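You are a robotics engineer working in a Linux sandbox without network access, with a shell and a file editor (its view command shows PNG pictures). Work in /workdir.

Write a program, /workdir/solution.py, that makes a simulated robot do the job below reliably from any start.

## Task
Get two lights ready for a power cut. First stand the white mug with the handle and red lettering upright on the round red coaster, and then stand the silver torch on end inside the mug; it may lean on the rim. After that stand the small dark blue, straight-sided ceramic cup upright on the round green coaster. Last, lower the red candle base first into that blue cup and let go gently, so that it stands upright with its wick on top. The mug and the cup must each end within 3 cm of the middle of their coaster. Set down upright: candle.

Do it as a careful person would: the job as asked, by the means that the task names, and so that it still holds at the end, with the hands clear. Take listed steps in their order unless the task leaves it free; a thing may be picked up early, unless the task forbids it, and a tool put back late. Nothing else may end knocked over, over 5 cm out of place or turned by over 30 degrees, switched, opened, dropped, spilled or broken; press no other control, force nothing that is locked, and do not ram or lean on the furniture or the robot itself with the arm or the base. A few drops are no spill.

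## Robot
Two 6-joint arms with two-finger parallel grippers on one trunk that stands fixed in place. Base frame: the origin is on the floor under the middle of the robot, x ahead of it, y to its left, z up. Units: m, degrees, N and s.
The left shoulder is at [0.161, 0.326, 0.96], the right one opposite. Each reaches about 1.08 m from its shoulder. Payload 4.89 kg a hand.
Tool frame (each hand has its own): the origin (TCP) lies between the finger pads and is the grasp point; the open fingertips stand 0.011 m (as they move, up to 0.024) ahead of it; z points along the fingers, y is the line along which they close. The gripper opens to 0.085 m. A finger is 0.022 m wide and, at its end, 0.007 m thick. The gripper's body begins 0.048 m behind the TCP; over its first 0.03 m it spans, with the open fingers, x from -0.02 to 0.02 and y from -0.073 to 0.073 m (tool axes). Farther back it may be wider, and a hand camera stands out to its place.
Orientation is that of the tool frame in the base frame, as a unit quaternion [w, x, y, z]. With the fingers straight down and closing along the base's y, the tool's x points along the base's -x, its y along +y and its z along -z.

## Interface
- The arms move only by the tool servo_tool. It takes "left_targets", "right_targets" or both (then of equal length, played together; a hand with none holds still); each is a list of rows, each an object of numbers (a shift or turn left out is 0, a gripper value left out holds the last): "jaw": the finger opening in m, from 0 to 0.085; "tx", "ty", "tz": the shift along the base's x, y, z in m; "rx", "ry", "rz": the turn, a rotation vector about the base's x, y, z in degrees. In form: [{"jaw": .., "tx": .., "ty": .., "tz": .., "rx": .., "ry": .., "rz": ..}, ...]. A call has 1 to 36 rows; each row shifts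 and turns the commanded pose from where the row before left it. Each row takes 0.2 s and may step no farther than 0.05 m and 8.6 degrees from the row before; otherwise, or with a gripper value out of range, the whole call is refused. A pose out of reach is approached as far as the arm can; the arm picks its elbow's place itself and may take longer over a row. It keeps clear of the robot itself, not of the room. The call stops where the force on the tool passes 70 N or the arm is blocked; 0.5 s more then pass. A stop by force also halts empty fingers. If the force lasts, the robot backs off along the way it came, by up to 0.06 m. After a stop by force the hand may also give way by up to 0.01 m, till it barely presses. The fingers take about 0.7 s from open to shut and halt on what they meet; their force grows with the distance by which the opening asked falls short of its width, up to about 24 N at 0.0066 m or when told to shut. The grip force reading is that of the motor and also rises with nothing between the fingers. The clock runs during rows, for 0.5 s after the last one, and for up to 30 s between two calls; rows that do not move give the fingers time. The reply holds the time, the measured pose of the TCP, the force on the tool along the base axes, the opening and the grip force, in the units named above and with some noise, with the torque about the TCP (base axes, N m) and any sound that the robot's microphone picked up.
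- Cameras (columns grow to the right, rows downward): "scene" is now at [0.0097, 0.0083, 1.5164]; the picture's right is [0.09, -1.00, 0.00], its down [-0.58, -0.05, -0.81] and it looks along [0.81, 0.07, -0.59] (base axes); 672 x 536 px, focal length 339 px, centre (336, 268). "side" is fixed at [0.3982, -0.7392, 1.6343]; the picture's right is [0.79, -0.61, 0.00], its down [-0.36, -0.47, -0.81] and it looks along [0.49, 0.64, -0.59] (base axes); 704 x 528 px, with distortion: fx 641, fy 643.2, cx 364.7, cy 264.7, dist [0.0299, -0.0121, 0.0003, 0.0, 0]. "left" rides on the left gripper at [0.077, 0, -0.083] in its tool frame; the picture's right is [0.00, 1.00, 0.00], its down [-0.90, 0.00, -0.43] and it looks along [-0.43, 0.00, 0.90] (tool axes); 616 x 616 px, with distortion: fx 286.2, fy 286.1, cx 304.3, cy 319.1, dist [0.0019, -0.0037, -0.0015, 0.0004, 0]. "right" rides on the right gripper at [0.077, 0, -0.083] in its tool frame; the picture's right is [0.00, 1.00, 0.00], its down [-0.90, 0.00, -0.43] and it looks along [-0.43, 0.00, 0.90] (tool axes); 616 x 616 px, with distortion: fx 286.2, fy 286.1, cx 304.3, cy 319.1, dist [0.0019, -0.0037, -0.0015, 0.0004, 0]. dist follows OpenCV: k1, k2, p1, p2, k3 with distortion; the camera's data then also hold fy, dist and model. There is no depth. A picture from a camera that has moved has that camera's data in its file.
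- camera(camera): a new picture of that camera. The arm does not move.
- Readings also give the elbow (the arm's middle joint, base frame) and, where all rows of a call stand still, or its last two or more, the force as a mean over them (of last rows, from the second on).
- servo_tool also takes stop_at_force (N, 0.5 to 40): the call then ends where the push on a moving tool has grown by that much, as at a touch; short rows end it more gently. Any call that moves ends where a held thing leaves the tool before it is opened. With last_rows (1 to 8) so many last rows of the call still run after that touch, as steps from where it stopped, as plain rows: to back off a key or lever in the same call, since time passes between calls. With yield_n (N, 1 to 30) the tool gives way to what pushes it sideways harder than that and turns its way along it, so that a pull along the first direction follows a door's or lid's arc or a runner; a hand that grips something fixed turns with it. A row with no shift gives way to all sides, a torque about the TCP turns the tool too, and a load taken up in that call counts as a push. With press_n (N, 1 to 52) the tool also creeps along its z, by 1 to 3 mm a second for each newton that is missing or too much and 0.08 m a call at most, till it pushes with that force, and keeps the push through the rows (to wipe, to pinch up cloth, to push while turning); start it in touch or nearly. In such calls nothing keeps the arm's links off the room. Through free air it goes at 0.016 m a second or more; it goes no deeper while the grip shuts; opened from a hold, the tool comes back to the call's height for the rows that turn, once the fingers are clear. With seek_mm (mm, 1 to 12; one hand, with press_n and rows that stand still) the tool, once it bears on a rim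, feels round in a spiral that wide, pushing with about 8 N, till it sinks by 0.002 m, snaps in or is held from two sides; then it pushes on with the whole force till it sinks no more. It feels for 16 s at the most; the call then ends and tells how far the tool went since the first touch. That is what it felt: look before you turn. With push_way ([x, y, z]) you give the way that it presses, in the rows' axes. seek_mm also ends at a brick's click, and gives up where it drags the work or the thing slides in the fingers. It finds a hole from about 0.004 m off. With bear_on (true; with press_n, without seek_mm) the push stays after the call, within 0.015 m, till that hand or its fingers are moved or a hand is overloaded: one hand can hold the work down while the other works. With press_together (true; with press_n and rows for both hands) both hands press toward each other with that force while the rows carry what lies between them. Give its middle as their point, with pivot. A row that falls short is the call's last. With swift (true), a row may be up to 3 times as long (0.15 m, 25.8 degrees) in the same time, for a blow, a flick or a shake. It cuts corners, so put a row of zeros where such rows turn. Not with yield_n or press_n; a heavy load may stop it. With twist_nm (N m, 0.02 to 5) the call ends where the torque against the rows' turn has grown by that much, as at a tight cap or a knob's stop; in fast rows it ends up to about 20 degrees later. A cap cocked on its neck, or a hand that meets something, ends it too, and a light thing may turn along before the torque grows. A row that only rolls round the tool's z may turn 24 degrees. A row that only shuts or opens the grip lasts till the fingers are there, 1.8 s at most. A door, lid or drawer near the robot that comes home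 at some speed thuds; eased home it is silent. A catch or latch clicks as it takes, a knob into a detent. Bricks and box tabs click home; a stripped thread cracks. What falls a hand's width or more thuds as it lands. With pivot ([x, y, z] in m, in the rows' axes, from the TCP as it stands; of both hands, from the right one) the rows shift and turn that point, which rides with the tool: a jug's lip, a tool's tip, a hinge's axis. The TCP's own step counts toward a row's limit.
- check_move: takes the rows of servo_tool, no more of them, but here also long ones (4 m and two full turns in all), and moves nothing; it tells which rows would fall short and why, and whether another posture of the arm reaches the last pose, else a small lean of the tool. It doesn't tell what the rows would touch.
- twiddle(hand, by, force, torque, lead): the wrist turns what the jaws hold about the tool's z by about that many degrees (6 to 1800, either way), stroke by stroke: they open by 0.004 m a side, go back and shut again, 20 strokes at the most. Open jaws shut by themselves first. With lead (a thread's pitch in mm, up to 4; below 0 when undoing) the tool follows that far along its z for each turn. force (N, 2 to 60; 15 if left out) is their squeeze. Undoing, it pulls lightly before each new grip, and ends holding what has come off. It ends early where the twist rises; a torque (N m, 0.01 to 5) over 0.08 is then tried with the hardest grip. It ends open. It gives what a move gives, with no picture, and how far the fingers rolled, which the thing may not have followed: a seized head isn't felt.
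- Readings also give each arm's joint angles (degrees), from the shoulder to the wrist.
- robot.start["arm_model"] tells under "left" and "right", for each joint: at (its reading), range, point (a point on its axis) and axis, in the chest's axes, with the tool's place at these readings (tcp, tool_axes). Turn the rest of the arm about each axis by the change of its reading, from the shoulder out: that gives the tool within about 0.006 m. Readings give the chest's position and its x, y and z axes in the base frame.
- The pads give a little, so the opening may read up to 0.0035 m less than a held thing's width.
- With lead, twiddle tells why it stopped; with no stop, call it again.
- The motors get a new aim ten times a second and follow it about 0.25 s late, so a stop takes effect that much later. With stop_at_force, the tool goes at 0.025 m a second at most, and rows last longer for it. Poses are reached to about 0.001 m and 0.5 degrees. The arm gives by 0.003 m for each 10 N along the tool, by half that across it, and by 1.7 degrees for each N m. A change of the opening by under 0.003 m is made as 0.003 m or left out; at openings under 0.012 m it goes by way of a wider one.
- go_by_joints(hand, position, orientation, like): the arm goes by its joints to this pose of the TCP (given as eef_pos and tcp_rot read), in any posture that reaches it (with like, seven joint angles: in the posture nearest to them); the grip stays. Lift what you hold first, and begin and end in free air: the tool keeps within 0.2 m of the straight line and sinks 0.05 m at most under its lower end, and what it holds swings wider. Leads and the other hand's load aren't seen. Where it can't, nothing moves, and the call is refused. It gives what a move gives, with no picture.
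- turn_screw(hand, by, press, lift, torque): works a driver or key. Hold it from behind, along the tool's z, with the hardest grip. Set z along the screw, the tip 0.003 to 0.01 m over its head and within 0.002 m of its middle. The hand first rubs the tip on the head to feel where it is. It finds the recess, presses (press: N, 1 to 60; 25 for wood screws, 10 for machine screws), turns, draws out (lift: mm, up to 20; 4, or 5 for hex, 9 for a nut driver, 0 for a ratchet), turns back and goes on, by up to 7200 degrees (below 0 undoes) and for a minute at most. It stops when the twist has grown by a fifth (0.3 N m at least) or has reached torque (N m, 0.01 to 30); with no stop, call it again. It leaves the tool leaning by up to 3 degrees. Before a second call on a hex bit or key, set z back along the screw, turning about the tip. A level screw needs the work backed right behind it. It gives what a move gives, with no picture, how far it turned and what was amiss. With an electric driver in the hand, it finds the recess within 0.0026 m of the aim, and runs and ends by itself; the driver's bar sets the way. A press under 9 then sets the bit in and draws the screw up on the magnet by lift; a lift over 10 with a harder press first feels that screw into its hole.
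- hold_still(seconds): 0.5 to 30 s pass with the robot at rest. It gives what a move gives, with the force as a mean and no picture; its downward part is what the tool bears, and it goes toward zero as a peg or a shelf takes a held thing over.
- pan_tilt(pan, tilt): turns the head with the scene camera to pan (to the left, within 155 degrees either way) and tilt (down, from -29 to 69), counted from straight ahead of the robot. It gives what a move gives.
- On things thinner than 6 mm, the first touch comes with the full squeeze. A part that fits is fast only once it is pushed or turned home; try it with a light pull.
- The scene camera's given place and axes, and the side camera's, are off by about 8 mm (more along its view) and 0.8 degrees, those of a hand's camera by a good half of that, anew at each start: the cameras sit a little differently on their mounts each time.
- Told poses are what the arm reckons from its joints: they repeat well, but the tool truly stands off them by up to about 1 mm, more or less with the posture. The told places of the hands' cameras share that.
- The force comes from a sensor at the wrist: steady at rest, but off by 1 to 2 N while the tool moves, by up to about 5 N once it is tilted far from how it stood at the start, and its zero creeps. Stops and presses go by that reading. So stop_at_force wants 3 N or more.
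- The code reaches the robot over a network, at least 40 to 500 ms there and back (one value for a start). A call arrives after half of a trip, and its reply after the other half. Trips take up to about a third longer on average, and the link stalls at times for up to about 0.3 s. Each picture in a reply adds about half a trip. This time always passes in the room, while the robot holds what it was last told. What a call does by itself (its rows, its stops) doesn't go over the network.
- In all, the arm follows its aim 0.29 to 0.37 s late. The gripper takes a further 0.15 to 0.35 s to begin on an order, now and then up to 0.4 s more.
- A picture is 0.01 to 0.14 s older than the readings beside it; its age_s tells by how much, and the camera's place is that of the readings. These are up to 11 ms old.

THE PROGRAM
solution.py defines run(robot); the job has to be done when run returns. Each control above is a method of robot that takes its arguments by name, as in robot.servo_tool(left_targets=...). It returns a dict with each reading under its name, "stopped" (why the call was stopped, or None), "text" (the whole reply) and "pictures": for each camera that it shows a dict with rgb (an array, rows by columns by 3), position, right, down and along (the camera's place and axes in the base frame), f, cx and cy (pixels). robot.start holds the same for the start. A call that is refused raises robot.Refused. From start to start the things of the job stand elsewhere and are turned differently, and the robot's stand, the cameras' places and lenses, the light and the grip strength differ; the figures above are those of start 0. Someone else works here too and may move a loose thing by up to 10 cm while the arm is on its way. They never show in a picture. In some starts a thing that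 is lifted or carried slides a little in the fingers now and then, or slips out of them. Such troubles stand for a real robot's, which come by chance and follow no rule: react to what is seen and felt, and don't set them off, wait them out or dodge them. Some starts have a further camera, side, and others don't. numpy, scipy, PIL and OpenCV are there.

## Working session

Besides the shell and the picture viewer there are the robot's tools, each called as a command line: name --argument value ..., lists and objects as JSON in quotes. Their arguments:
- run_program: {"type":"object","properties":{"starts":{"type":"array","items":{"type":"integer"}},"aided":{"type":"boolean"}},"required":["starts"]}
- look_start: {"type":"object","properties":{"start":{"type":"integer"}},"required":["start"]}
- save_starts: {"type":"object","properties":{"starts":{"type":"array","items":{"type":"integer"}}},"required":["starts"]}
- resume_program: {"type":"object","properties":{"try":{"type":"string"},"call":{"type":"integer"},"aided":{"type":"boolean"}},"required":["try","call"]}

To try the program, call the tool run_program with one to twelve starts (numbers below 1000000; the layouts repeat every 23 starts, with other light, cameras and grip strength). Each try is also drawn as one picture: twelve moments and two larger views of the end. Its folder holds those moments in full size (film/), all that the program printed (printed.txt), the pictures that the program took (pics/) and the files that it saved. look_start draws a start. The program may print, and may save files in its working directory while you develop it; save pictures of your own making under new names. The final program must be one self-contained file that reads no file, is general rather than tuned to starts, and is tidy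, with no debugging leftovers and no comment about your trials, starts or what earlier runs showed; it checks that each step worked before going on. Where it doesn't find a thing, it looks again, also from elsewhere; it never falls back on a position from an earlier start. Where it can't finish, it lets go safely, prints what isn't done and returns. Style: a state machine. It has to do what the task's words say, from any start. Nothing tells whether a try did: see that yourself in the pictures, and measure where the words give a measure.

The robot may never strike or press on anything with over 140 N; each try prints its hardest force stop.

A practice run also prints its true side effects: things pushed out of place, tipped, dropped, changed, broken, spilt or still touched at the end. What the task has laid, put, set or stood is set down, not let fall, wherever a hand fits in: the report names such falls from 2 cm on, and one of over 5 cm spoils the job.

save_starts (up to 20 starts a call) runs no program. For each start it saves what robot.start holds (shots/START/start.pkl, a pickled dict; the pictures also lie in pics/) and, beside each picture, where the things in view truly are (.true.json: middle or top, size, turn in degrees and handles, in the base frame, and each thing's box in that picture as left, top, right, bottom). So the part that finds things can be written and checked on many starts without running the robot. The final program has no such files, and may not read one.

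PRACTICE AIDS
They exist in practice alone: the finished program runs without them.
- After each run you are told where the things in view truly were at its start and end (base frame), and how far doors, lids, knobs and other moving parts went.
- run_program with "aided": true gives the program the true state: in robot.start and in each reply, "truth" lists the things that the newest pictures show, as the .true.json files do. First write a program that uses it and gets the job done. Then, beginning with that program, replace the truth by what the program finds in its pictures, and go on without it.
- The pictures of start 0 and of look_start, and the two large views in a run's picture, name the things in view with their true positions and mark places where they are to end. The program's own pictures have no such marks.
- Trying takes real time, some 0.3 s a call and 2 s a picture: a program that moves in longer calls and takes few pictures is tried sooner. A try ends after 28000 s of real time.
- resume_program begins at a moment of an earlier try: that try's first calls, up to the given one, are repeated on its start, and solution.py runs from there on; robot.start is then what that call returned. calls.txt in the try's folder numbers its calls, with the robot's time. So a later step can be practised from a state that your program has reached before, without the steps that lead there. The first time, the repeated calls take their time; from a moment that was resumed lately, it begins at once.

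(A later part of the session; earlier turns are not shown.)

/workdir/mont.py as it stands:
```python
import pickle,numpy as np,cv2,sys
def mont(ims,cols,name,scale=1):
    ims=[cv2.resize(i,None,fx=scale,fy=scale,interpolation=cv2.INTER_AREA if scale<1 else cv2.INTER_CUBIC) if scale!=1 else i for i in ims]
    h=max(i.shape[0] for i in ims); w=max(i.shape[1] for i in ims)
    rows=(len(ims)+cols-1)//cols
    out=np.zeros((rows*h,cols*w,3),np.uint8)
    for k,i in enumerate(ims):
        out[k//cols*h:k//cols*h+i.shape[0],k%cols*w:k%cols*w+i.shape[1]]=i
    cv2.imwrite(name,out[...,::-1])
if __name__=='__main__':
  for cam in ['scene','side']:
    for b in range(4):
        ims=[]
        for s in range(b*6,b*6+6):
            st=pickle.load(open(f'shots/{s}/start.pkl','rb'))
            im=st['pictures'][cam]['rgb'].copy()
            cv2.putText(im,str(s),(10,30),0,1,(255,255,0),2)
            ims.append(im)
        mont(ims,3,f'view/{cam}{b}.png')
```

View /workdir/view/scene0.png

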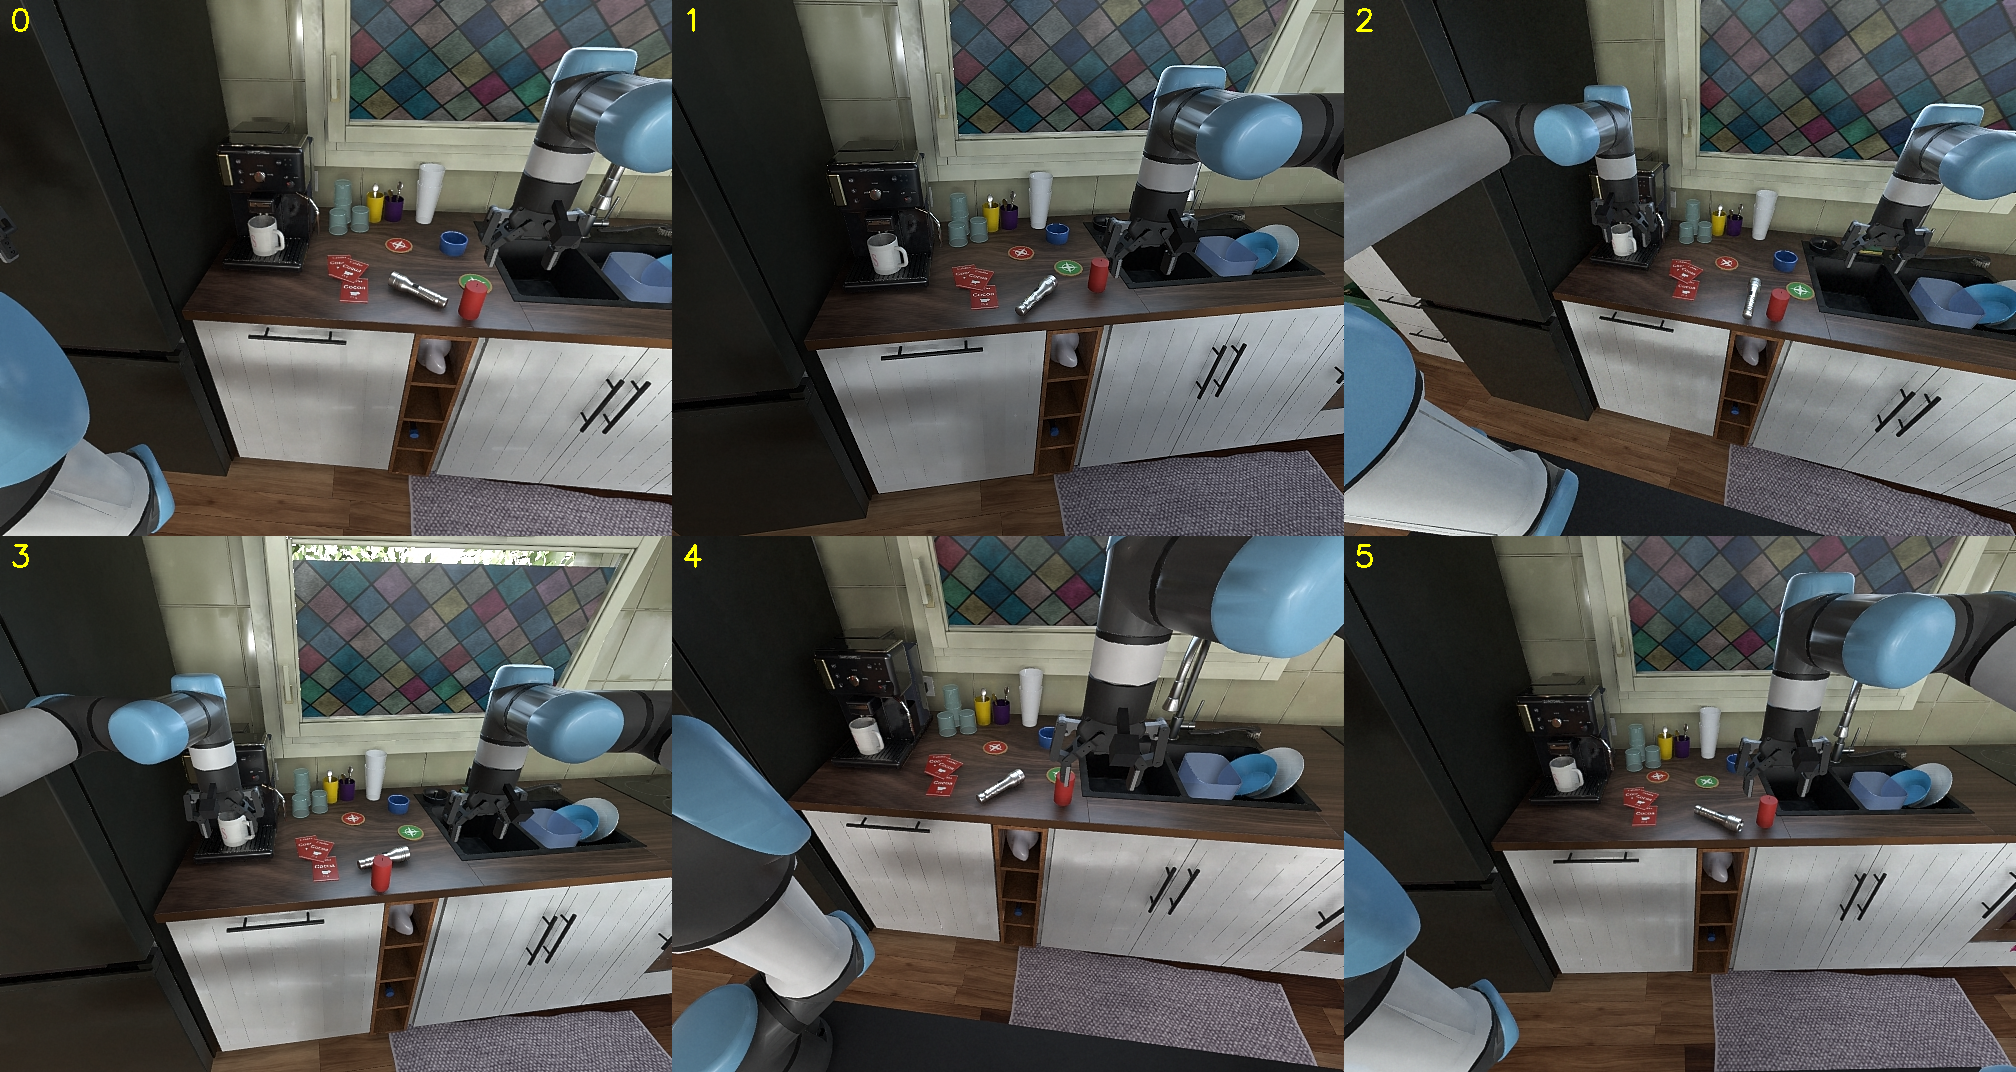

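View /workdir/view/side0.png

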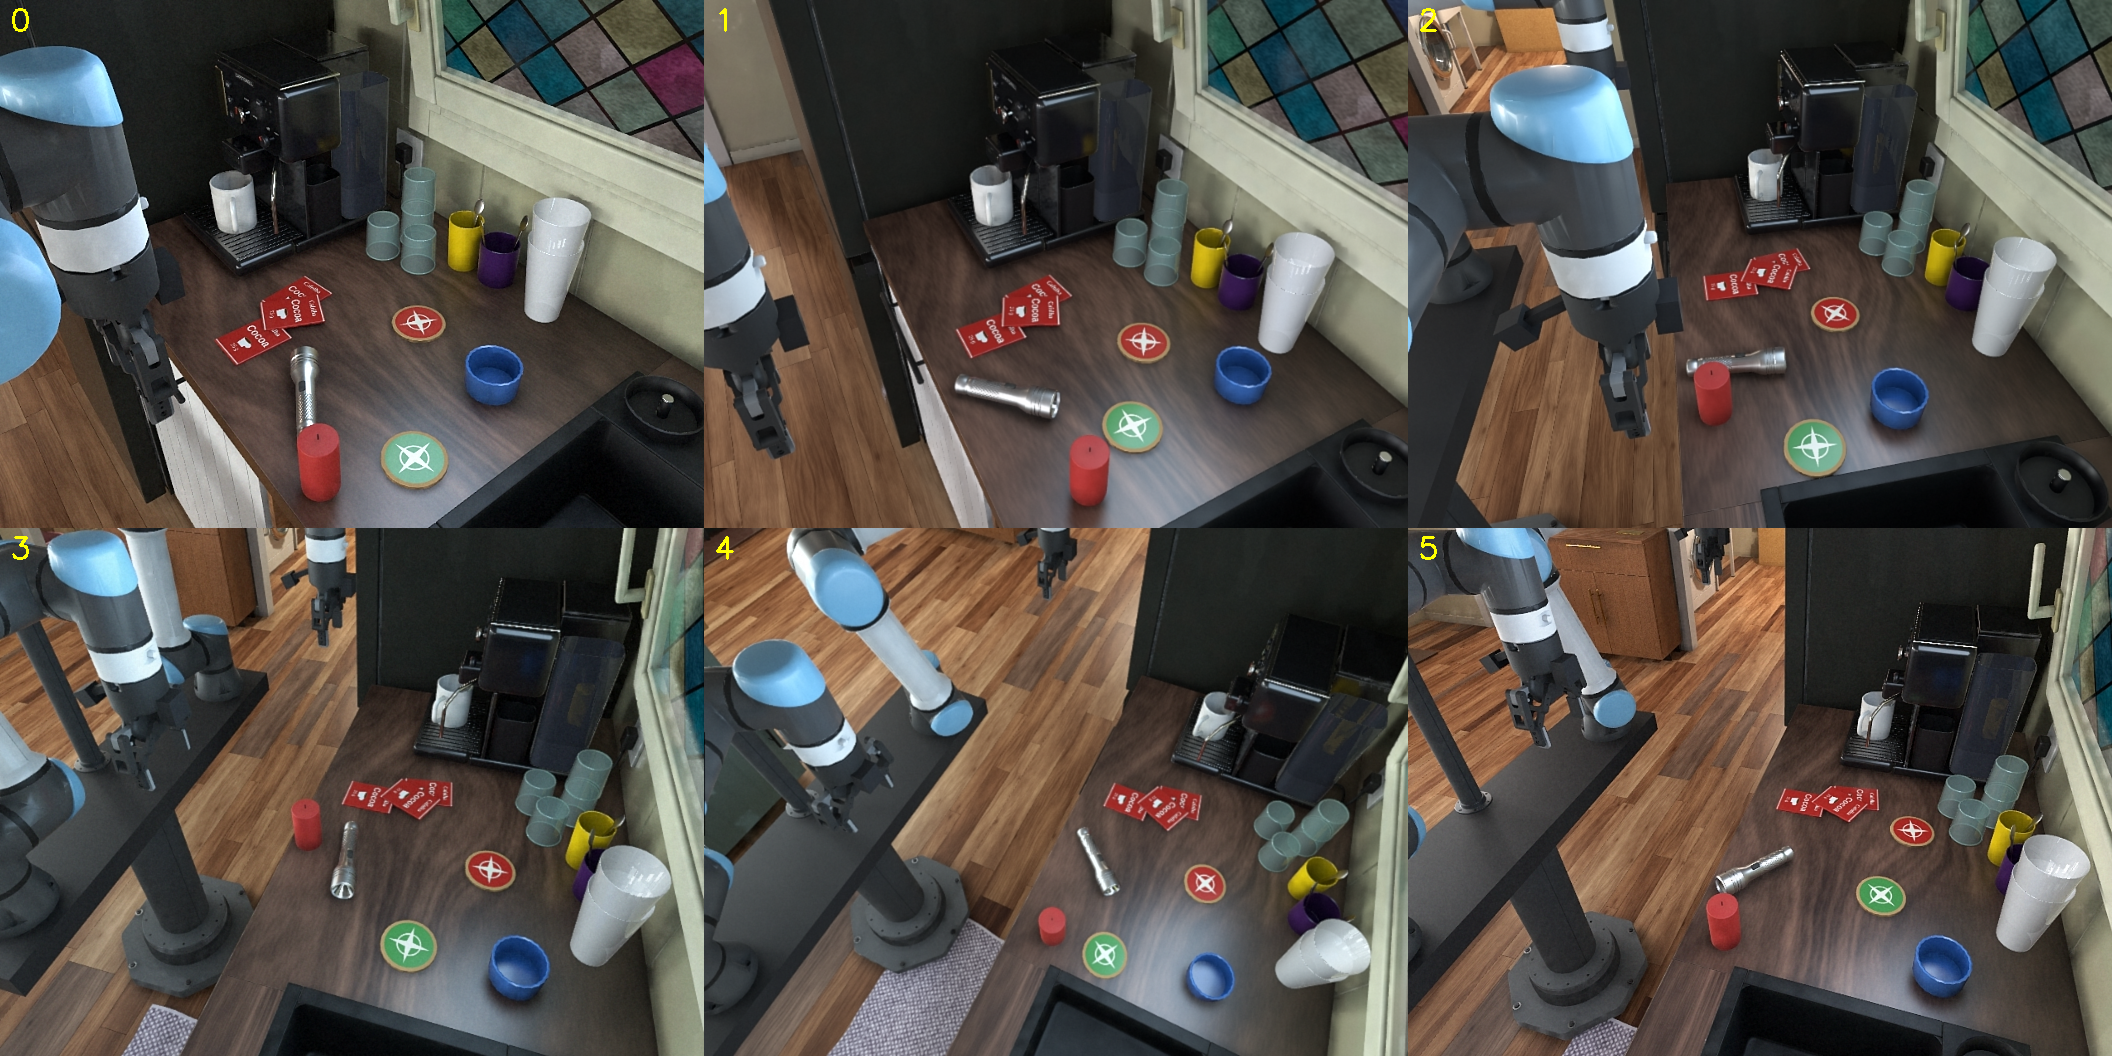

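View /workdir/view/scene1.png

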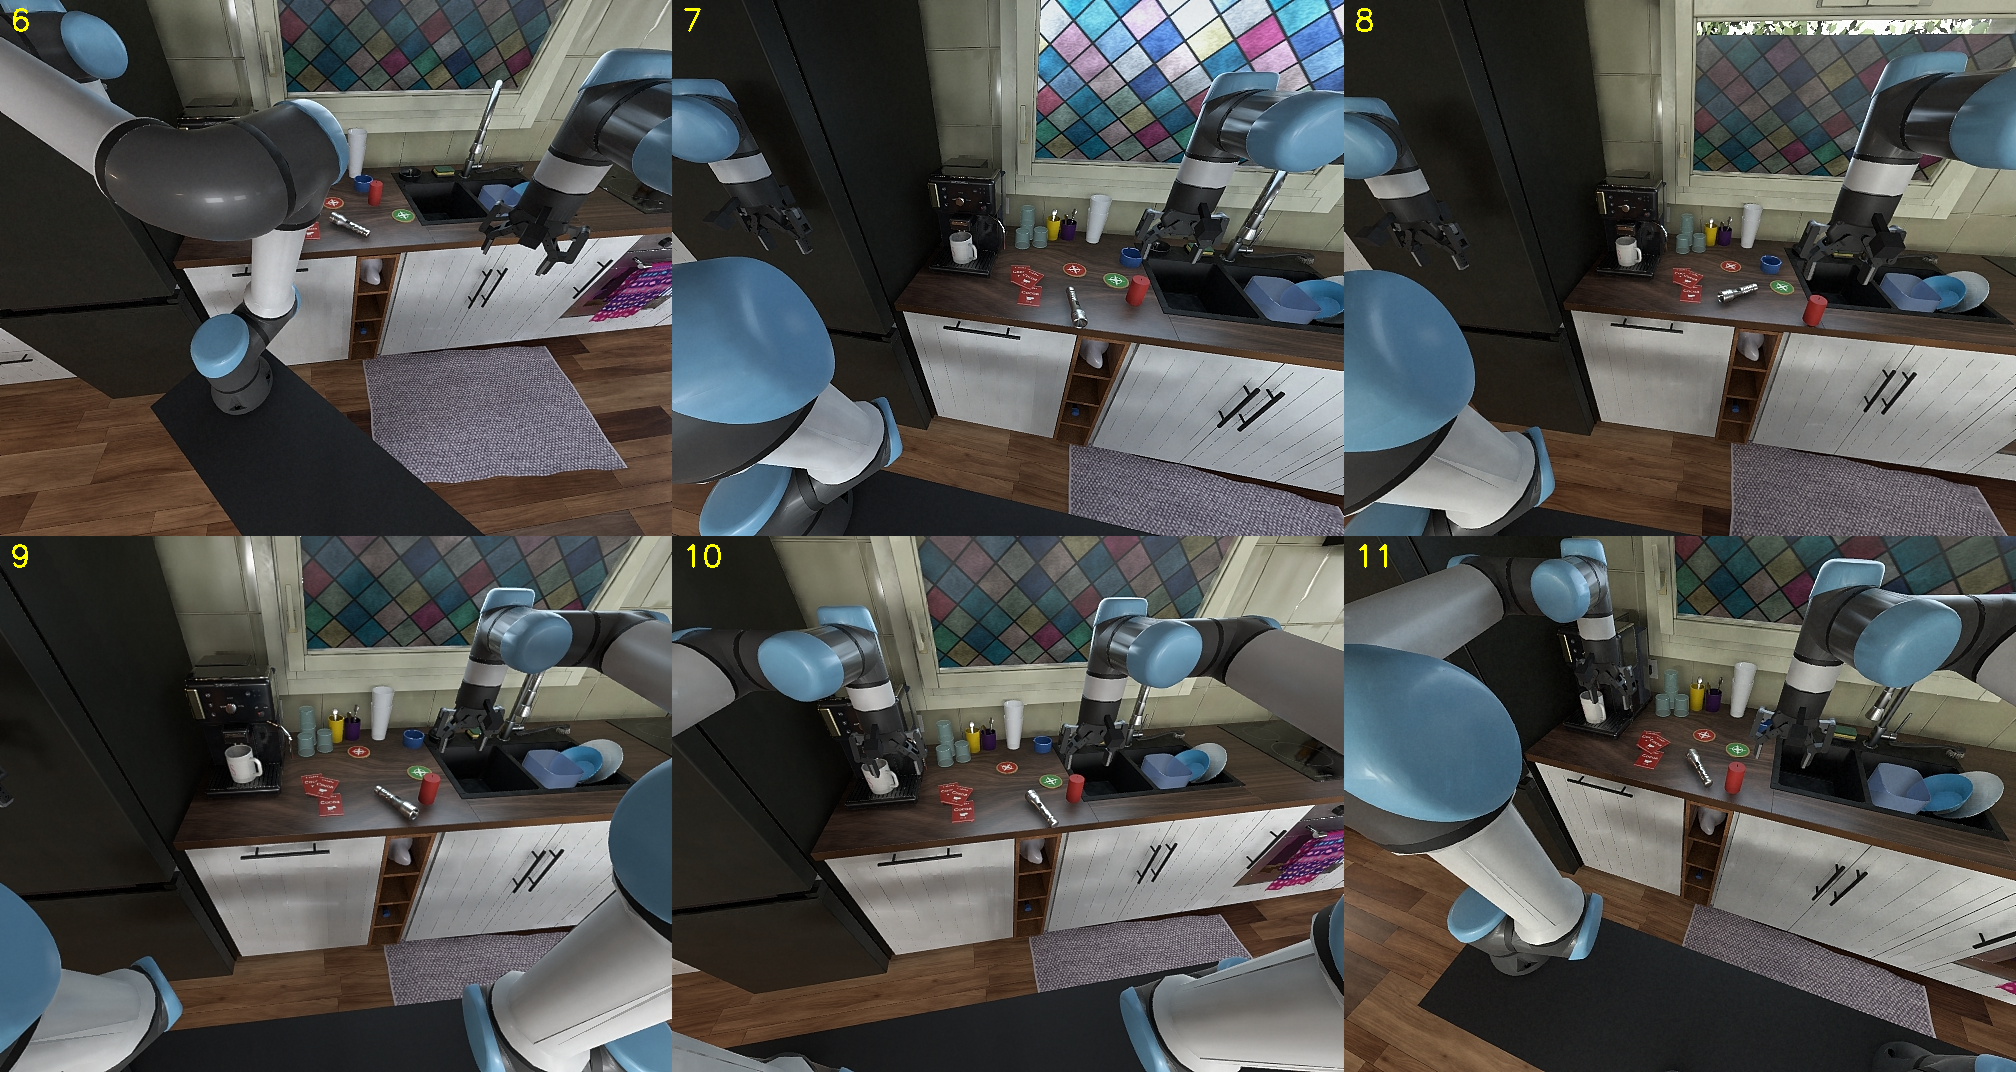

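View /workdir/view/scene2.png

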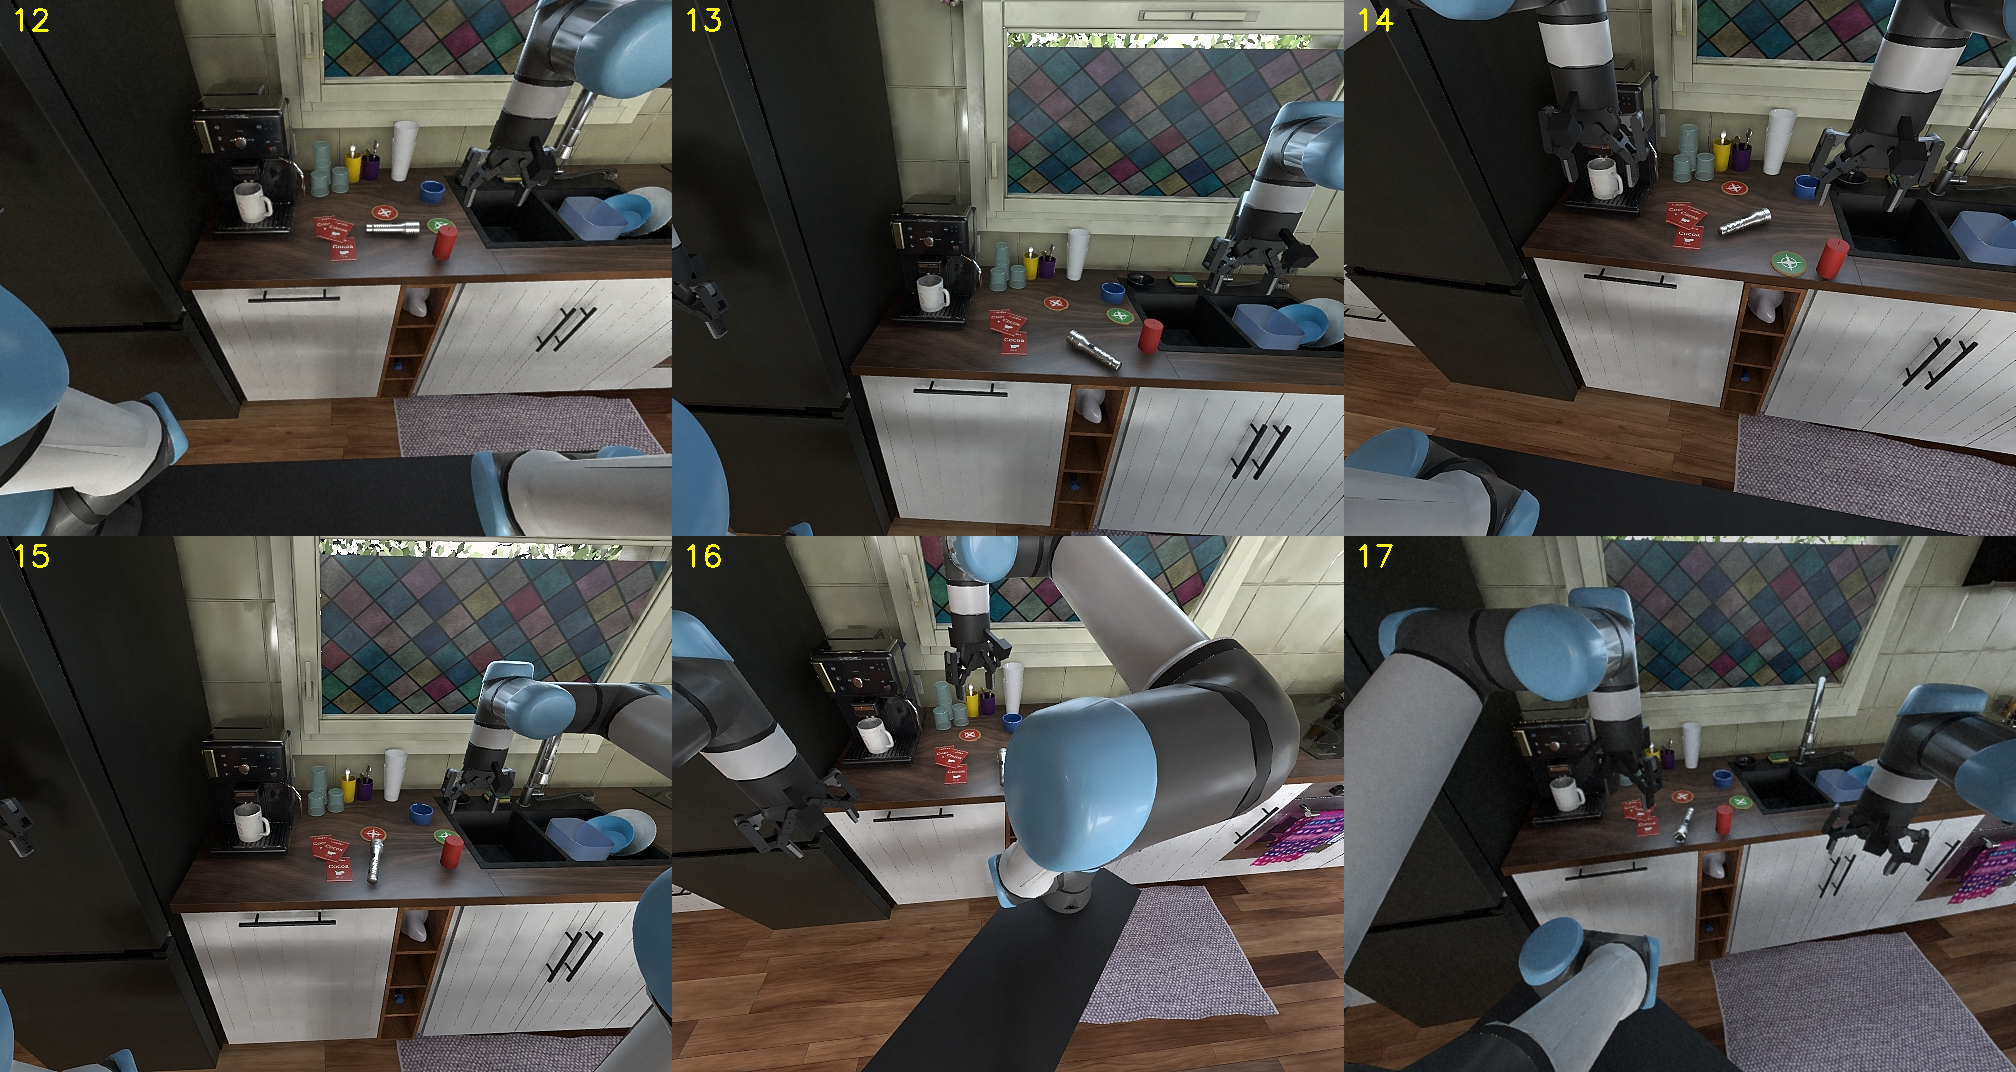

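```bash
cd /workdir; cat > lay.py <<'E'
import json,glob,pickle,numpy as np
def truth(s):
    th={}
    for f in glob.glob(f'/workdir/shots/{s}/pics/*.true.json'):
        for t in json.load(open(f))['things']:
            th[(t['name'],tuple(t.get('centre',t.get('top'))))]=t
    return list(th.values())
if __name__=='__main__':
  for s in range(23):
    th=truth(s)
    mug=[t for t in th if t['name']=='lettered mug'][0]
    a=np.radians(mug['yaw']+118); R=np.array([[np.cos(a),-np.sin(a)],[np.sin(a),np.cos(a)]])
    f=lambda p:np.round(R.T@(np.array(p[:2])-mug['centre'][:2])+[0.849,0.265],2).tolist()
    cs=sorted([f(t['centre']) for t in th if t['name']=='coaster'],key=lambda p:-p[1])
    g=lambda n:[t for t in th if t['name']==n and 'centre' in t][0]
    print(s,'base',f([0,0]),round(-np.degrees(a)),'red',cs[0],'green',cs[1],'cup',f(g('ramekin')['centre']),'candle',f(g('pillar candle')['centre']),'torch',f(g('torch')['centre']),round(g('torch')['yaw']-np.degrees(a)))
E
python lay.py; python - <<'E'
import pickle,numpy as np
for s in range(0,40,3):
    st=pickle.load(open(f'/workdir/shots/{s}/start.pkl','rb'))
    print(s,[ (c,p['rgb'].shape[:2],p['f'],p['cx'],p['cy'],p.get('model')) for c,p in st['pictures'].items() if c!='side'], st['left_tcp_rot'], st['right_tcp_rot'])
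E
```

```text
0 base [0.0, 0.0] 0 red [0.97, -0.14] green [0.79, -0.34] cup [0.97, -0.31] candle [0.66, -0.29] torch [0.72, -0.17] 58
1 base [-0.05, 0.05] 0 red [0.96, -0.14] green [0.85, -0.28] cup [1.05, -0.29] candle [0.74, -0.33] torch [0.7, -0.14] -46
2 base [0.05, -0.15] 0 red [0.92, -0.12] green [0.81, -0.38] cup [0.95, -0.33] candle [0.67, -0.29] torch [0.72, -0.21] -8
3 base [0.05, 0.05] 0 red [1.0, -0.13] green [0.88, -0.32] cup [1.05, -0.32] candle [0.65, -0.15] torch [0.74, -0.18] -79
4 base [0.0, -0.3] 0 red [0.96, -0.13] green [0.82, -0.36] cup [1.02, -0.32] candle [0.7, -0.37] torch [0.72, -0.18] -44
5 base [-0.05, -0.1] 0 red [0.98, -0.03] green [0.94, -0.22] cup [1.04, -0.35] candle [0.69, -0.38] torch [0.7, -0.23] -128
6 base [-0.1, -0.05] -45 red [0.92, -0.11] green [0.79, -0.37] cup [1.04, -0.26] candle [0.9, -0.28] torch [0.73, -0.15] 46
7 base [0.05, -0.05] 0 red [0.91, -0.15] green [0.87, -0.3] cup [1.0, -0.38] candle [0.77, -0.34] torch [0.69, -0.15] -171
8 base [-0.05, -0.05] 0 red [0.94, -0.15] green [0.82, -0.34] cup [0.95, -0.32] candle [0.65, -0.4] torch [0.74, -0.17] 124
9 base [0.05, 0.05] 0 red [1.04, -0.14] green [0.88, -0.34] cup [1.09, -0.37] candle [0.73, -0.31] torch [0.71, -0.2] -150
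10 base [0.05, -0.05] 0 red [0.98, -0.18] green [0.86, -0.34] cup [1.12, -0.37] candle [0.74, -0.39] torch [0.69, -0.26] 18
11 base [0.05, -0.35] 0 red [0.94, -0.15] green [0.89, -0.29] cup [1.07, -0.37] candle [0.68, -0.31] torch [0.72, -0.18] 37
12 base [0.05, 0.05] 0 red [0.91, -0.15] green [0.83, -0.32] cup [1.01, -0.33] candle [0.7, -0.28] torch [0.81, -0.15] -96
13 base [0.0, 0.0] 0 red [0.95, -0.14] green [0.89, -0.36] cup [1.01, -0.36] candle [0.73, -0.39] torch [0.69, -0.22] 45
14 base [0.0, -0.1] 0 red [1.01, -0.11] green [0.66, -0.27] cup [1.02, -0.35] candle [0.65, -0.36] torch [0.8, -0.15] -55
15 base [0.05, 0.05] 0 red [0.9, -0.12] green [0.88, -0.38] cup [1.0, -0.32] candle [0.75, -0.34] torch [0.75, -0.1] -14
16 base [-0.0, -0.05] 45 red [0.98, -0.04] green [0.82, -0.28] cup [1.03, -0.23] candle [0.69, -0.38] torch [0.73, -0.16] -4
17 base [-0.05, -0.05] -45 red [0.89, -0.15] green [0.81, -0.37] cup [0.97, -0.34] candle [0.67, -0.25] torch [0.7, -0.13] -206
18 base [-0.05, 0.05] 0 red [0.86, -0.18] green [0.84, -0.35] cup [1.04, -0.3] candle [0.69, -0.3] torch [0.71, -0.16] 4
19 base [0.05, -0.05] 0 red [0.93, -0.13] green [0.86, -0.29] cup [1.1, -0.36] candle [0.66, -0.32] torch [0.7, -0.14] 143
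20 base [0.05, 0.05] 0 red [1.01, -0.15] green [0.86, -0.25] cup [1.04, -0.31] candle [0.72, -0.37] torch [0.64, -0.03] -83
21 base [0.0, 0.0] 0 red [0.95, -0.08] green [0.96, -0.37] cup [1.09, -0.38] candle [0.65, -0.37] torch [0.8, -0.23] 57
22 base [0.05, 0.05] 0 red [0.99, -0.14] green [0.88, -0.34] cup [0.85, -0.16] candle [0.69, -0.41] torch [0.7, -0.21] 43
0 [('scene', (536, 672), 339.2, 336.0, 268.0, None), ('right', (616, 616), 286.2, 304.3, 319.1, 'radial'), ('left', (616, 616), 286.2, 304.3, 319.1, 'radial')] [0.0, 0.0, 1.0, 0.0] [0.0, 0.0, 1.0, 0.001]
3 [('scene', (536, 672), 289.6, 336.0, 268.0, None), ('right', (616, 616), 286.2, 304.3, 319.1, 'radial'), ('left', (616, 616), 286.2, 304.3, 319.1, 'radial')] [0.0, 0.0, 1.0, -0.001] [0.0, 0.001, 1.0, 0.002]
6 [('scene', (536, 672), 265.4, 336.0, 268.0, None), ('right', (616, 616), 286.2, 304.3, 319.1, 'radial'), ('left', (616, 616), 286.2, 304.3, 319.1, 'radial')] [0.0, 0.0, 1.0, 0.0] [0.0, 0.0, 1.0, 0.0]
9 [('scene', (536, 672), 282.1, 336.0, 268.0, None), ('right', (616, 616), 286.2, 304.3, 319.1, 'radial'), ('left', (616, 616), 286.2, 304.3, 319.1, 'radial')] [0.0, -0.001, 1.0, 0.0] [0.0, 0.001, 1.0, 0.001]
12 [('scene', (536, 672), 302.7, 336.0, 268.0, None), ('right', (616, 616), 286.2, 304.3, 319.1, 'radial'), ('left', (616, 616), 286.2, 304.3, 319.1, 'radial')] [0.0, 0.0, 1.0, 0.0] [0.0, -0.001, 1.0, 0.0]
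15 [('scene', (536, 672), 298.5, 336.0, 268.0, None), ('right', (616, 616), 286.2, 304.3, 319.1, 'radial'), ('left', (616, 616), 286.2, 304.3, 319.1, 'radial')] [0.0, 0.0, 1.0, 0.0] [0.0, 0.0, 1.0, 0.0]
18 [('scene', (536, 672), 315.6, 336.0, 268.0, None), ('right', (616, 616), 286.2, 304.3, 319.1, 'radial'), ('left', (616, 616), 286.2, 304.3, 319.1, 'radial')] [0.001, 0.0, 1.0, 0.001] [0.0, 0.0, 1.0, 0.0]
21 [('scene', (536, 672), 287.6, 336.0, 268.0, None), ('right', (616, 616), 286.2, 304.3, 319.1, 'radial'), ('left', (616, 616), 286.2, 304.3, 319.1, 'radial')] [0.002, 0.001, 1.0, -0.001] [0.0, 0.0, 1.0, 0.0]
24 [('scene', (536, 672), 254.3, 336.0, 268.0, None), ('right', (616, 616), 286.2, 304.3, 319.1, 'radial'), ('left', (616, 616), 286.2, 304.3, 319.1, 'radial')] [0.0, 0.0, 1.0, 0.0] [0.0, 0.0, 1.0, 0.0]
27 [('scene', (536, 672), 307.5, 336.0, 268.0, None), ('right', (616, 616), 286.2, 304.3, 319.1, 'radial'), ('left', (616, 616), 286.2, 304.3, 319.1, 'radial')] [-0.001, 0.0, 1.0, 0.0] [0.0, 0.0, 1.0, 0.0]
30 [('scene', (536, 672), 276.2, 336.0, 268.0, None), ('right', (616, 616), 286.2, 304.3, 319.1, 'radial'), ('left', (616, 616), 286.2, 304.3, 319.1, 'radial')] [0.0, 0.001, 1.0, -0.002] [0.0, 0.0, 1.0, 0.0]
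33 [('scene', (536, 672), 339.6, 336.0, 268.0, None), ('right', (616, 616), 286.2, 304.3, 319.1, 'radial'), ('left', (616, 616), 286.2, 304.3, 319.1, 'radial')] [0.0, 0.0, 1.0, 0.0] [0.0, 0.0, 1.0, 0.0]
36 [('scene', (536, 672), 267.2, 336.0, 268.0, None), ('right', (616, 616), 286.2, 304.3, 319.1, 'radial'), ('left', (616, 616), 286.2, 304.3, 319.1, 'radial')] [0.0, 0.0, 1.0, 0.0] [0.0, 0.0, 1.0, 0.0]
39 [('scene', (536, 672), 293.7, 336.0, 268.0, None), ('right', (616, 616), 286.2, 304.3, 319.1, 'radial'), ('left', (616, 616), 286.2, 304.3, 319.1, 'radial')] [0.0, 0.0, 1.0, 0.0] [0.0, -0.001, 1.0, 0.0]
```

```bash
cd /workdir; cat > solution.py <<'E'
import numpy as np, pickle
from scipy.spatial.transform import Rotation as Rot
def rot(r,h):
    w,x,y,z=r[h+'_tcp_rot']; return Rot.from_quat([x,y,z,w]).as_matrix()
def ori(az,tilt,up=True):
    a,t=np.radians([az,tilt])
    z=np.array([np.cos(a)*np.sin(t),np.sin(a)*np.sin(t),-np.cos(t)])
    x=np.array([np.cos(a)*np.cos(t),np.sin(a)*np.cos(t),np.sin(t)])*(1 if up else -1)
    return np.array([x,np.cross(z,x),z]).T
class X:
    def __init__(s,robot): s.robot=robot; s.r=robot.start; s.log=[]
    def go(s,h,p,R,jaw=None):
        p0=np.array(s.r[h+'_eef_pos']); R0=rot(s.r,h)
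        d=np.array(p)-p0; v=Rot.from_matrix(R@R0.T).as_rotvec(degrees=True)
        n=int(max(np.linalg.norm(d)/0.04,np.linalg.norm(v)/8))+1
        row=dict(zip(['tx','ty','tz','rx','ry','rz'],[float(k)/n for k in [*d,*v]]))
        if jaw is not None: row['jaw']=jaw
        s.r=s.robot.servo_tool(**{h+'_targets':[row]*n})
        print(s.r['stopped'],s.r[h+'_eef_pos'],s.r[h+'_joint angles'],list(s.r.get('pictures',{})),s.r['time_s'])
    def pic(s,c):
        r=s.robot.camera(camera=c); s.log.append(r); return r
def run(robot):
    x=X(robot)
    x.go('left',[0.5,0.3,1.2],ori(0,30,False))
    print(x.r['text'])
    r=x.pic('left'); print(r.keys(), r['text'])
    print(robot.check_move(left_targets=[dict(tx=0.8)]))
    x.go('left',[0.62,0.28,1.12],ori(0,60,False)); x.pic('left')
    x.go('left',[0.72,0.28,1.13],ori(0,50,False)); x.pic('left')
    x.go('left',[0.72,0.15,1.13],ori(35,50,False)); x.pic('left')
    x.go('right',[0.55,-0.15,1.2],ori(60,40,False)); x.pic('right')
    x.go('left',[0.5,0.3,1.25],ori(0,0,False))
    x.go('right',[0.5,0.0,1.35],ori(90,65,False)); x.pic('right')
    x.go('left',[0.5,0.3,1.25],ori(90,0,False)); x.pic('right')
    x.go('left',[0.5,0.3,1.25],ori(90,0,False),0.03); x.pic('right'); x.pic('left')
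    x.go('right',[0.7,-0.05,1.2],ori(60,50,False))
    x.go('right',[0.84,0.03,1.12],ori(85,55,False)); x.pic('right')
    pickle.dump(x.log,open('log.pkl','wb'))
E
```

```text
(no output)
```

run_program --starts '[0]' --aided true

```text
start 0: the program ran to its end; ended at 25 s after 22 calls; force stops 0; side effects: none; picture: runs/003_start0/film.png
truly, at the start (base frame, m): lettered mug middle [0.849, 0.265, 0.998], turned -118.0 degrees; coaster middle [0.974, -0.135, 0.913], turned 64.0 degrees; torch middle [0.724, -0.168, 0.932], turned 58.0 degrees; white mug top [0.858, 0.282, 0.955], turned -118.0 degrees; ramekin middle [0.968, -0.308, 0.933], turned 116.0 degrees; coaster middle [0.786, -0.339, 0.913], turned -80.0 degrees; pillar candle middle [0.665, -0.293, 0.955], turned -9.0 degrees; ramekin top [0.968, -0.308, 0.914], turned 116.0 degrees; fridge door middle [0.595, 0.778, 1.373], turned to 0.0 degrees (shut 0.0, open 110.0)
truly, at the end (base frame, m): lettered mug middle [0.849, 0.265, 0.998], turned -118.0 degrees; coaster middle [0.974, -0.135, 0.913], turned 64.0 degrees; torch middle [0.724, -0.168, 0.932], turned 58.0 degrees; white mug top [0.858, 0.282, 0.955], turned -118.0 degrees; ramekin middle [0.968, -0.308, 0.933], turned 116.0 degrees; coaster middle [0.786, -0.339, 0.913], turned -80.0 degrees; pillar candle middle [0.665, -0.293, 0.955], turned -9.0 degrees; ramekin top [0.968, -0.308, 0.914], turned 116.0 degrees; steam knob middle [0.895, 0.197, 1.15], turned to 0.0 degrees (shut 0.0, open 90.0); cocoa sachet middle [0.817, 0.019, 0.917], turned -115.0 degrees; cocoa sachet middle [0.849, 0.052, 0.912], turned -82.0 degrees; coffee machine rinse key middle [0.907, 0.227, 1.207], slid to -0.0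 (shut 0.0, open 0.003); cocoa sachet middle [0.733, 0.004, 0.912], turned -90.0 degrees; coffee strength dial middle [0.895, 0.282, 1.17], turned to 90.0 degrees (shut 0.0, open 180.0); dregs box middle [0.998, 0.199, 0.995], turned -90.0 degrees; tea glass middle [1.065, 0.075, 0.948], turned -90.0 degrees
truly, parts that move: fridge door turns from 0 (shut) to 110 (open) degrees: 0 at the start, 0 to 0 on the way, 0 at the end; coffee strength dial turns from 0 (shut) to 180 (open) degrees: 90 at the start, 90 to 90 on the way, 90 at the end; coffee machine power key slides from 0 (shut) to 3 (open) mm: -0 at the start, -0 to -0 on the way, -0 at the end; coffee machine espresso key slides from 0 (shut) to 3 (open) mm: -0 at the start, -0 to -0 on the way, -0 at the end; steam knob turns from 0 (shut) to 90 (open) degrees: 0 at the start, 0 to 0 on the way, 0 at the end; coffee machine long coffee key slides from 0 (shut) to 3 (open) mm: -0 at the start, -0 to -0 on the way, -0 at the end; coffee machine rinse key slides from 0 (shut) to 3 (open) mm: -0 at the start, -0 to -0 on the way, -0 at the end
ekin', 'centre': [0.968, -0.308, 0.933], 'size': [0.084, 0.084, 0.045], 'yaw': 116.0, 'tilt': 0, 'foot_top_z': [0.91, 0.955]}, {'name': 'coaster', 'centre': [0.786, -0.339, 0.913], 'size': [0.092, 0.092, 0.006], 'yaw': -80.0, 'tilt': 0, 'foot_top_z': [0.91, 0.916]}, {'name': 'pillar candle', 'centre': [0.665, -0.293, 0.955], 'size': [0.052, 0.052, 0.09], 'yaw': -9.0, 'tilt': 0, 'foot_top_z': [0.91, 1.0]}, {'name': 'ramekin', 'top': [0.968, -0.308, 0.914], 'size': [0.054, 0.054], 'yaw': 116.0}, {'name': 'coffee strength dial', 'centre': [0.895, 0.282, 1.17], 'handles': [[0.891, 0.282, 1.17]], 'moves': 'turns', 'axis': [1.0, 0.0, 0.0], 'pivot': [0.91, 0.282, 1.17], 'now':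 90.0, 'shut_open': [0.0, 180.0]}, {'name': 'coffee machine power key', 'centre': [0.907, 0.34, 1.207], 'handles': [[0.904, 0.34, 1.207]], 'moves': 'slides', 'axis': [1.0, 0.0, 0.0], 'now': -0.0, 'shut_open': [0.0, 0.003]}, {'name': 'coffee machine espresso key', 'centre': [0.907, 0.34, 1.178], 'handles': [[0.904, 0.34, 1.178]], 'moves': 'slides', 'axis': [1.0, 0.0, 0.0], 'now': -0.0, 'shut_open': [0.0, 0.003]}, {'name': 'steam knob', 'centre': [0.895, 0.197, 1.15], 'handles': [[0.891, 0.197, 1.15]], 'moves': 'turns', 'axis': [1.0, 0.0, 0.0], 'pivot': [0.91, 0.197, 1.15], 'now': 0.0, 'shut_open': [0.0, 90.0]}, {'name': 'coffee machine long coffee key', 'centre': [0.907, 0.34, 1.149], 'handles': [[0.904, 0.34, 1.149]], 'moves': 'slides', 'axis': [1.0, 0.0, 0.0], 'now': -0.0, 'shut_open': [0.0, 0.003]}, {'name': 'coffee machine rinse key', 'centre': [0.907, 0.227, 1.207], 'handles': [[0.904, 0.227, 1.207]], 'moves': 'slides', 'axis': [1.0, 0.0, 0.0], 'now': -0.0, 'shut_open': [0.0, 0.003]}], 'pictures': {}}
None [0.6206, 0.2804, 1.1203] [1.0, -1.9, 0.0, 127.8, 185.6, 91.0, 0.6] [] 4.4
None [0.7197, 0.2798, 1.1294] [0.7, 8.1, 0.0, 108.3, 166.7, 90.3, 0.5] [] 5.9
None [0.72, 0.1503, 1.1301] [24.3, 22.1, 0.0, 85.6, 138.7, 131.3, 47.2] [] 7.8
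None [0.5499, -0.1502, 1.2005] [0.2, -9.6, 0.0, 104.3, 117.9, 56.5, -52.7] [] 10.5
None [0.4995, 0.2992, 1.2506] [-2.0, -5.6, 0.0, 79.4, 73.8, 89.5, -2.0] [] 13.0
None [0.4997, 0.0002, 1.35] [8.5, -2.8, 0.0, 87.1, 101.7, 26.5, -71.0] [] 14.9
None [0.5001, 0.3006, 1.2493] [-1.9, -5.4, 0.0, 79.3, 73.7, 90.0, 88.2] [] 18.3
None [0.5001, 0.2998, 1.2493] [-1.8, -5.3, 0.0, 79.3, 73.7, 90.0, 88.3] [] 20.1
None [0.6998, -0.0506, 1.2006] [7.7, 14.3, 0.0, 86.5, 136.6, 52.6, -39.8] [] 22.6
None [0.8393, 0.0308, 1.1197] [8.8, 46.0, 0.0, 48.4, 113.6, 37.4, -66.7] [] 24.4
```

```bash
cd /workdir; ls runs/003_start0 runs/003_start0/pics; cut -c1-700 runs/003_start0/printed.txt | sed -n 1,48p | cut -c1-900; cat runs/003_start0/calls.txt | cut -c1-150 | head
```

```text
runs/003_start0:
calls.txt
film
film.png
log.pkl
pics
printed.txt
solution.py

runs/003_start0/pics:
000_left.json
000_left.png
000_right.json
000_right.png
000_scene.json
000_scene.png
000_side.json
000_side.png
002_left.json
002_left.png
005_left.json
005_left.png
008_left.json
008_left.png
010_left.json
010_left.png
012_right.json
012_right.png
016_right.json
016_right.png
019_right.json
019_right.png
021_right.json
021_right.png
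022_left.json
022_left.png
026_right.json
026_right.png
None [0.4993, 0.3002, 1.2001] [-2.6, -22.9, 0.0, 111.6, 118.6, 88.7, -2.1] [] 2.4
time_s: 2.4
left_eef_pos: [0.4993, 0.3002, 1.2001]
left_tcp_rot: [0.258, -0.001, 0.966, 0.0]
left_wrist_force: [0.0, 0.7, 0.4]
left_wrist_torque: [-0.13, 0.1, -0.05]
left_finger_gap: 0.0852
left_grip_force: 0.0
left_joint angles: [-2.6, -22.9, 0.0, 111.6, 118.6, 88.7, -2.1]
left_elbow: [-0.1051, 0.4062, 1.3509]
right_eef_pos: [0.49, -0.2717, 1.197]
right_tcp_rot: [0.0, 0.0, 1.0, 0.001]
right_wrist_force: [0.1, 0.1, 0.1]
right_wrist_torque: [-0.02, 0.02, 0.0]
right_finger_gap: 0.0852
right_grip_force: 0.0
right_joint angles: [1.9, -7.2, 0.0, 88.7, 81.5, 89.9, 1.9]
right_elbow: [0.0069, -0.415, 1.3819]
left joints allow a turn about the tool's z of: [170.0, -170.0]
chest position: [-0.0002, 0.0, 0.96]
chest axes: [[1.0, 0.0, 0.0], [0.0, 1.0, 0.0], [0.0, 0.0, 1.0]]
head pan, tilt: [5.0, 35.9]
dict_keys(['stopped', 'text', 'taken', 'truth', 'pictures']) taken
{'stopped': None, 'text': 'left hand would fall short: row 1 (row 1: joint 3 at its end (1 is at the shoulder); short by 0.316 m and 0.0 degrees; no clear posture reaches the last pose from here)', 'left hand would fall short': 'row 1 (row 1: joint 3 at its end (1 is at the shoulder); short by 0.316 m and 0.0 degrees; no clear posture reaches the last pose from here)', 'truth': [{'name': 'lettered mug', 'centre': [0.849, 0.265, 0.998], 'size': [0.119, 0.08, 0.098], 'yaw': -118.0, 'tilt': 0, 'foot_top_z': [0.949, 1.047], 'handles': [[0.825, 0.219, 1.005]]}, {'name': 'coaster', 'centre': [0.974, -0.135, 0.913], 'size': [0.092, 0.092, 0.006], 'yaw': 64.0, 'tilt': 0, 'foot_top_z': [0.91, 0.916]}
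None [0.6206, 0.2804, 1.1203] [1.0, -1.9, 0.0, 127.8, 185.6, 91.0, 0.6] [] 4.4
None [0.7197, 0.2798, 1.1294] [0.7, 8.1, 0.0, 108.3, 166.7, 90.3, 0.5] [] 5.9
None [0.72, 0.1503, 1.1301] [24.3, 22.1, 0.0, 85.6, 138.7, 131.3, 47.2] [] 7.8
None [0.5499, -0.1502, 1.2005] [0.2, -9.6, 0.0, 104.3, 117.9, 56.5, -52.7] [] 10.5
None [0.4995, 0.2992, 1.2506] [-2.0, -5.6, 0.0, 79.4, 73.8, 89.5, -2.0] [] 13.0
None [0.4997, 0.0002, 1.35] [8.5, -2.8, 0.0, 87.1, 101.7, 26.5, -71.0] [] 14.9
None [0.5001, 0.3006, 1.2493] [-1.9, -5.4, 0.0, 79.3, 73.7, 90.0, 88.2] [] 18.3
None [0.5001, 0.2998, 1.2493] [-1.8, -5.3, 0.0, 79.3, 73.7, 90.0, 88.3] [] 20.1
None [0.6998, -0.0506, 1.2006] [7.7, 14.3, 0.0, 86.5, 136.6, 52.6, -39.8] [] 22.6
None [0.8393, 0.0308, 1.1197] [8.8, 46.0, 0.0, 48.4, 113.6, 37.4, -66.7] [] 24.4
1 2.4 s servo_tool
2 2.5 s camera
3 2.9 s check_move
4 4.4 s servo_tool
5 4.5 s camera
6 5.9 s servo_tool
7 6.0 s camera
8 7.8 s servo_tool
9 7.9 s camera
10 10.5 s servo_tool
```

```bash
cd /workdir; cat > m.py <<'E'
import sys,cv2
from mont import mont
# usage: m.py out cols scale files...
out,cols,scale=sys.argv[1],int(sys.argv[2]),float(sys.argv[3])
ims=[]
for f in sys.argv[4:]:
    im=cv2.imread(f)[...,::-1].copy()
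    cv2.putText(im,f.split('/')[-1][:-4],(5,22),0,0.7,(255,255,0),2)
    ims.append(im)
mont(ims,cols,'/workdir/view/'+out+'.png',scale)
E
P=runs/003_start0/pics; python m.py a 3 1 $P/002_left.png $P/005_left.png $P/008_left.png $P/010_left.png $P/012_right.png $P/026_right.png;  python m.py b 2 1 $P/016_right.png $P/019_right.png $P/021_right.png $P/022_left.png
```

```text
(no output)
```

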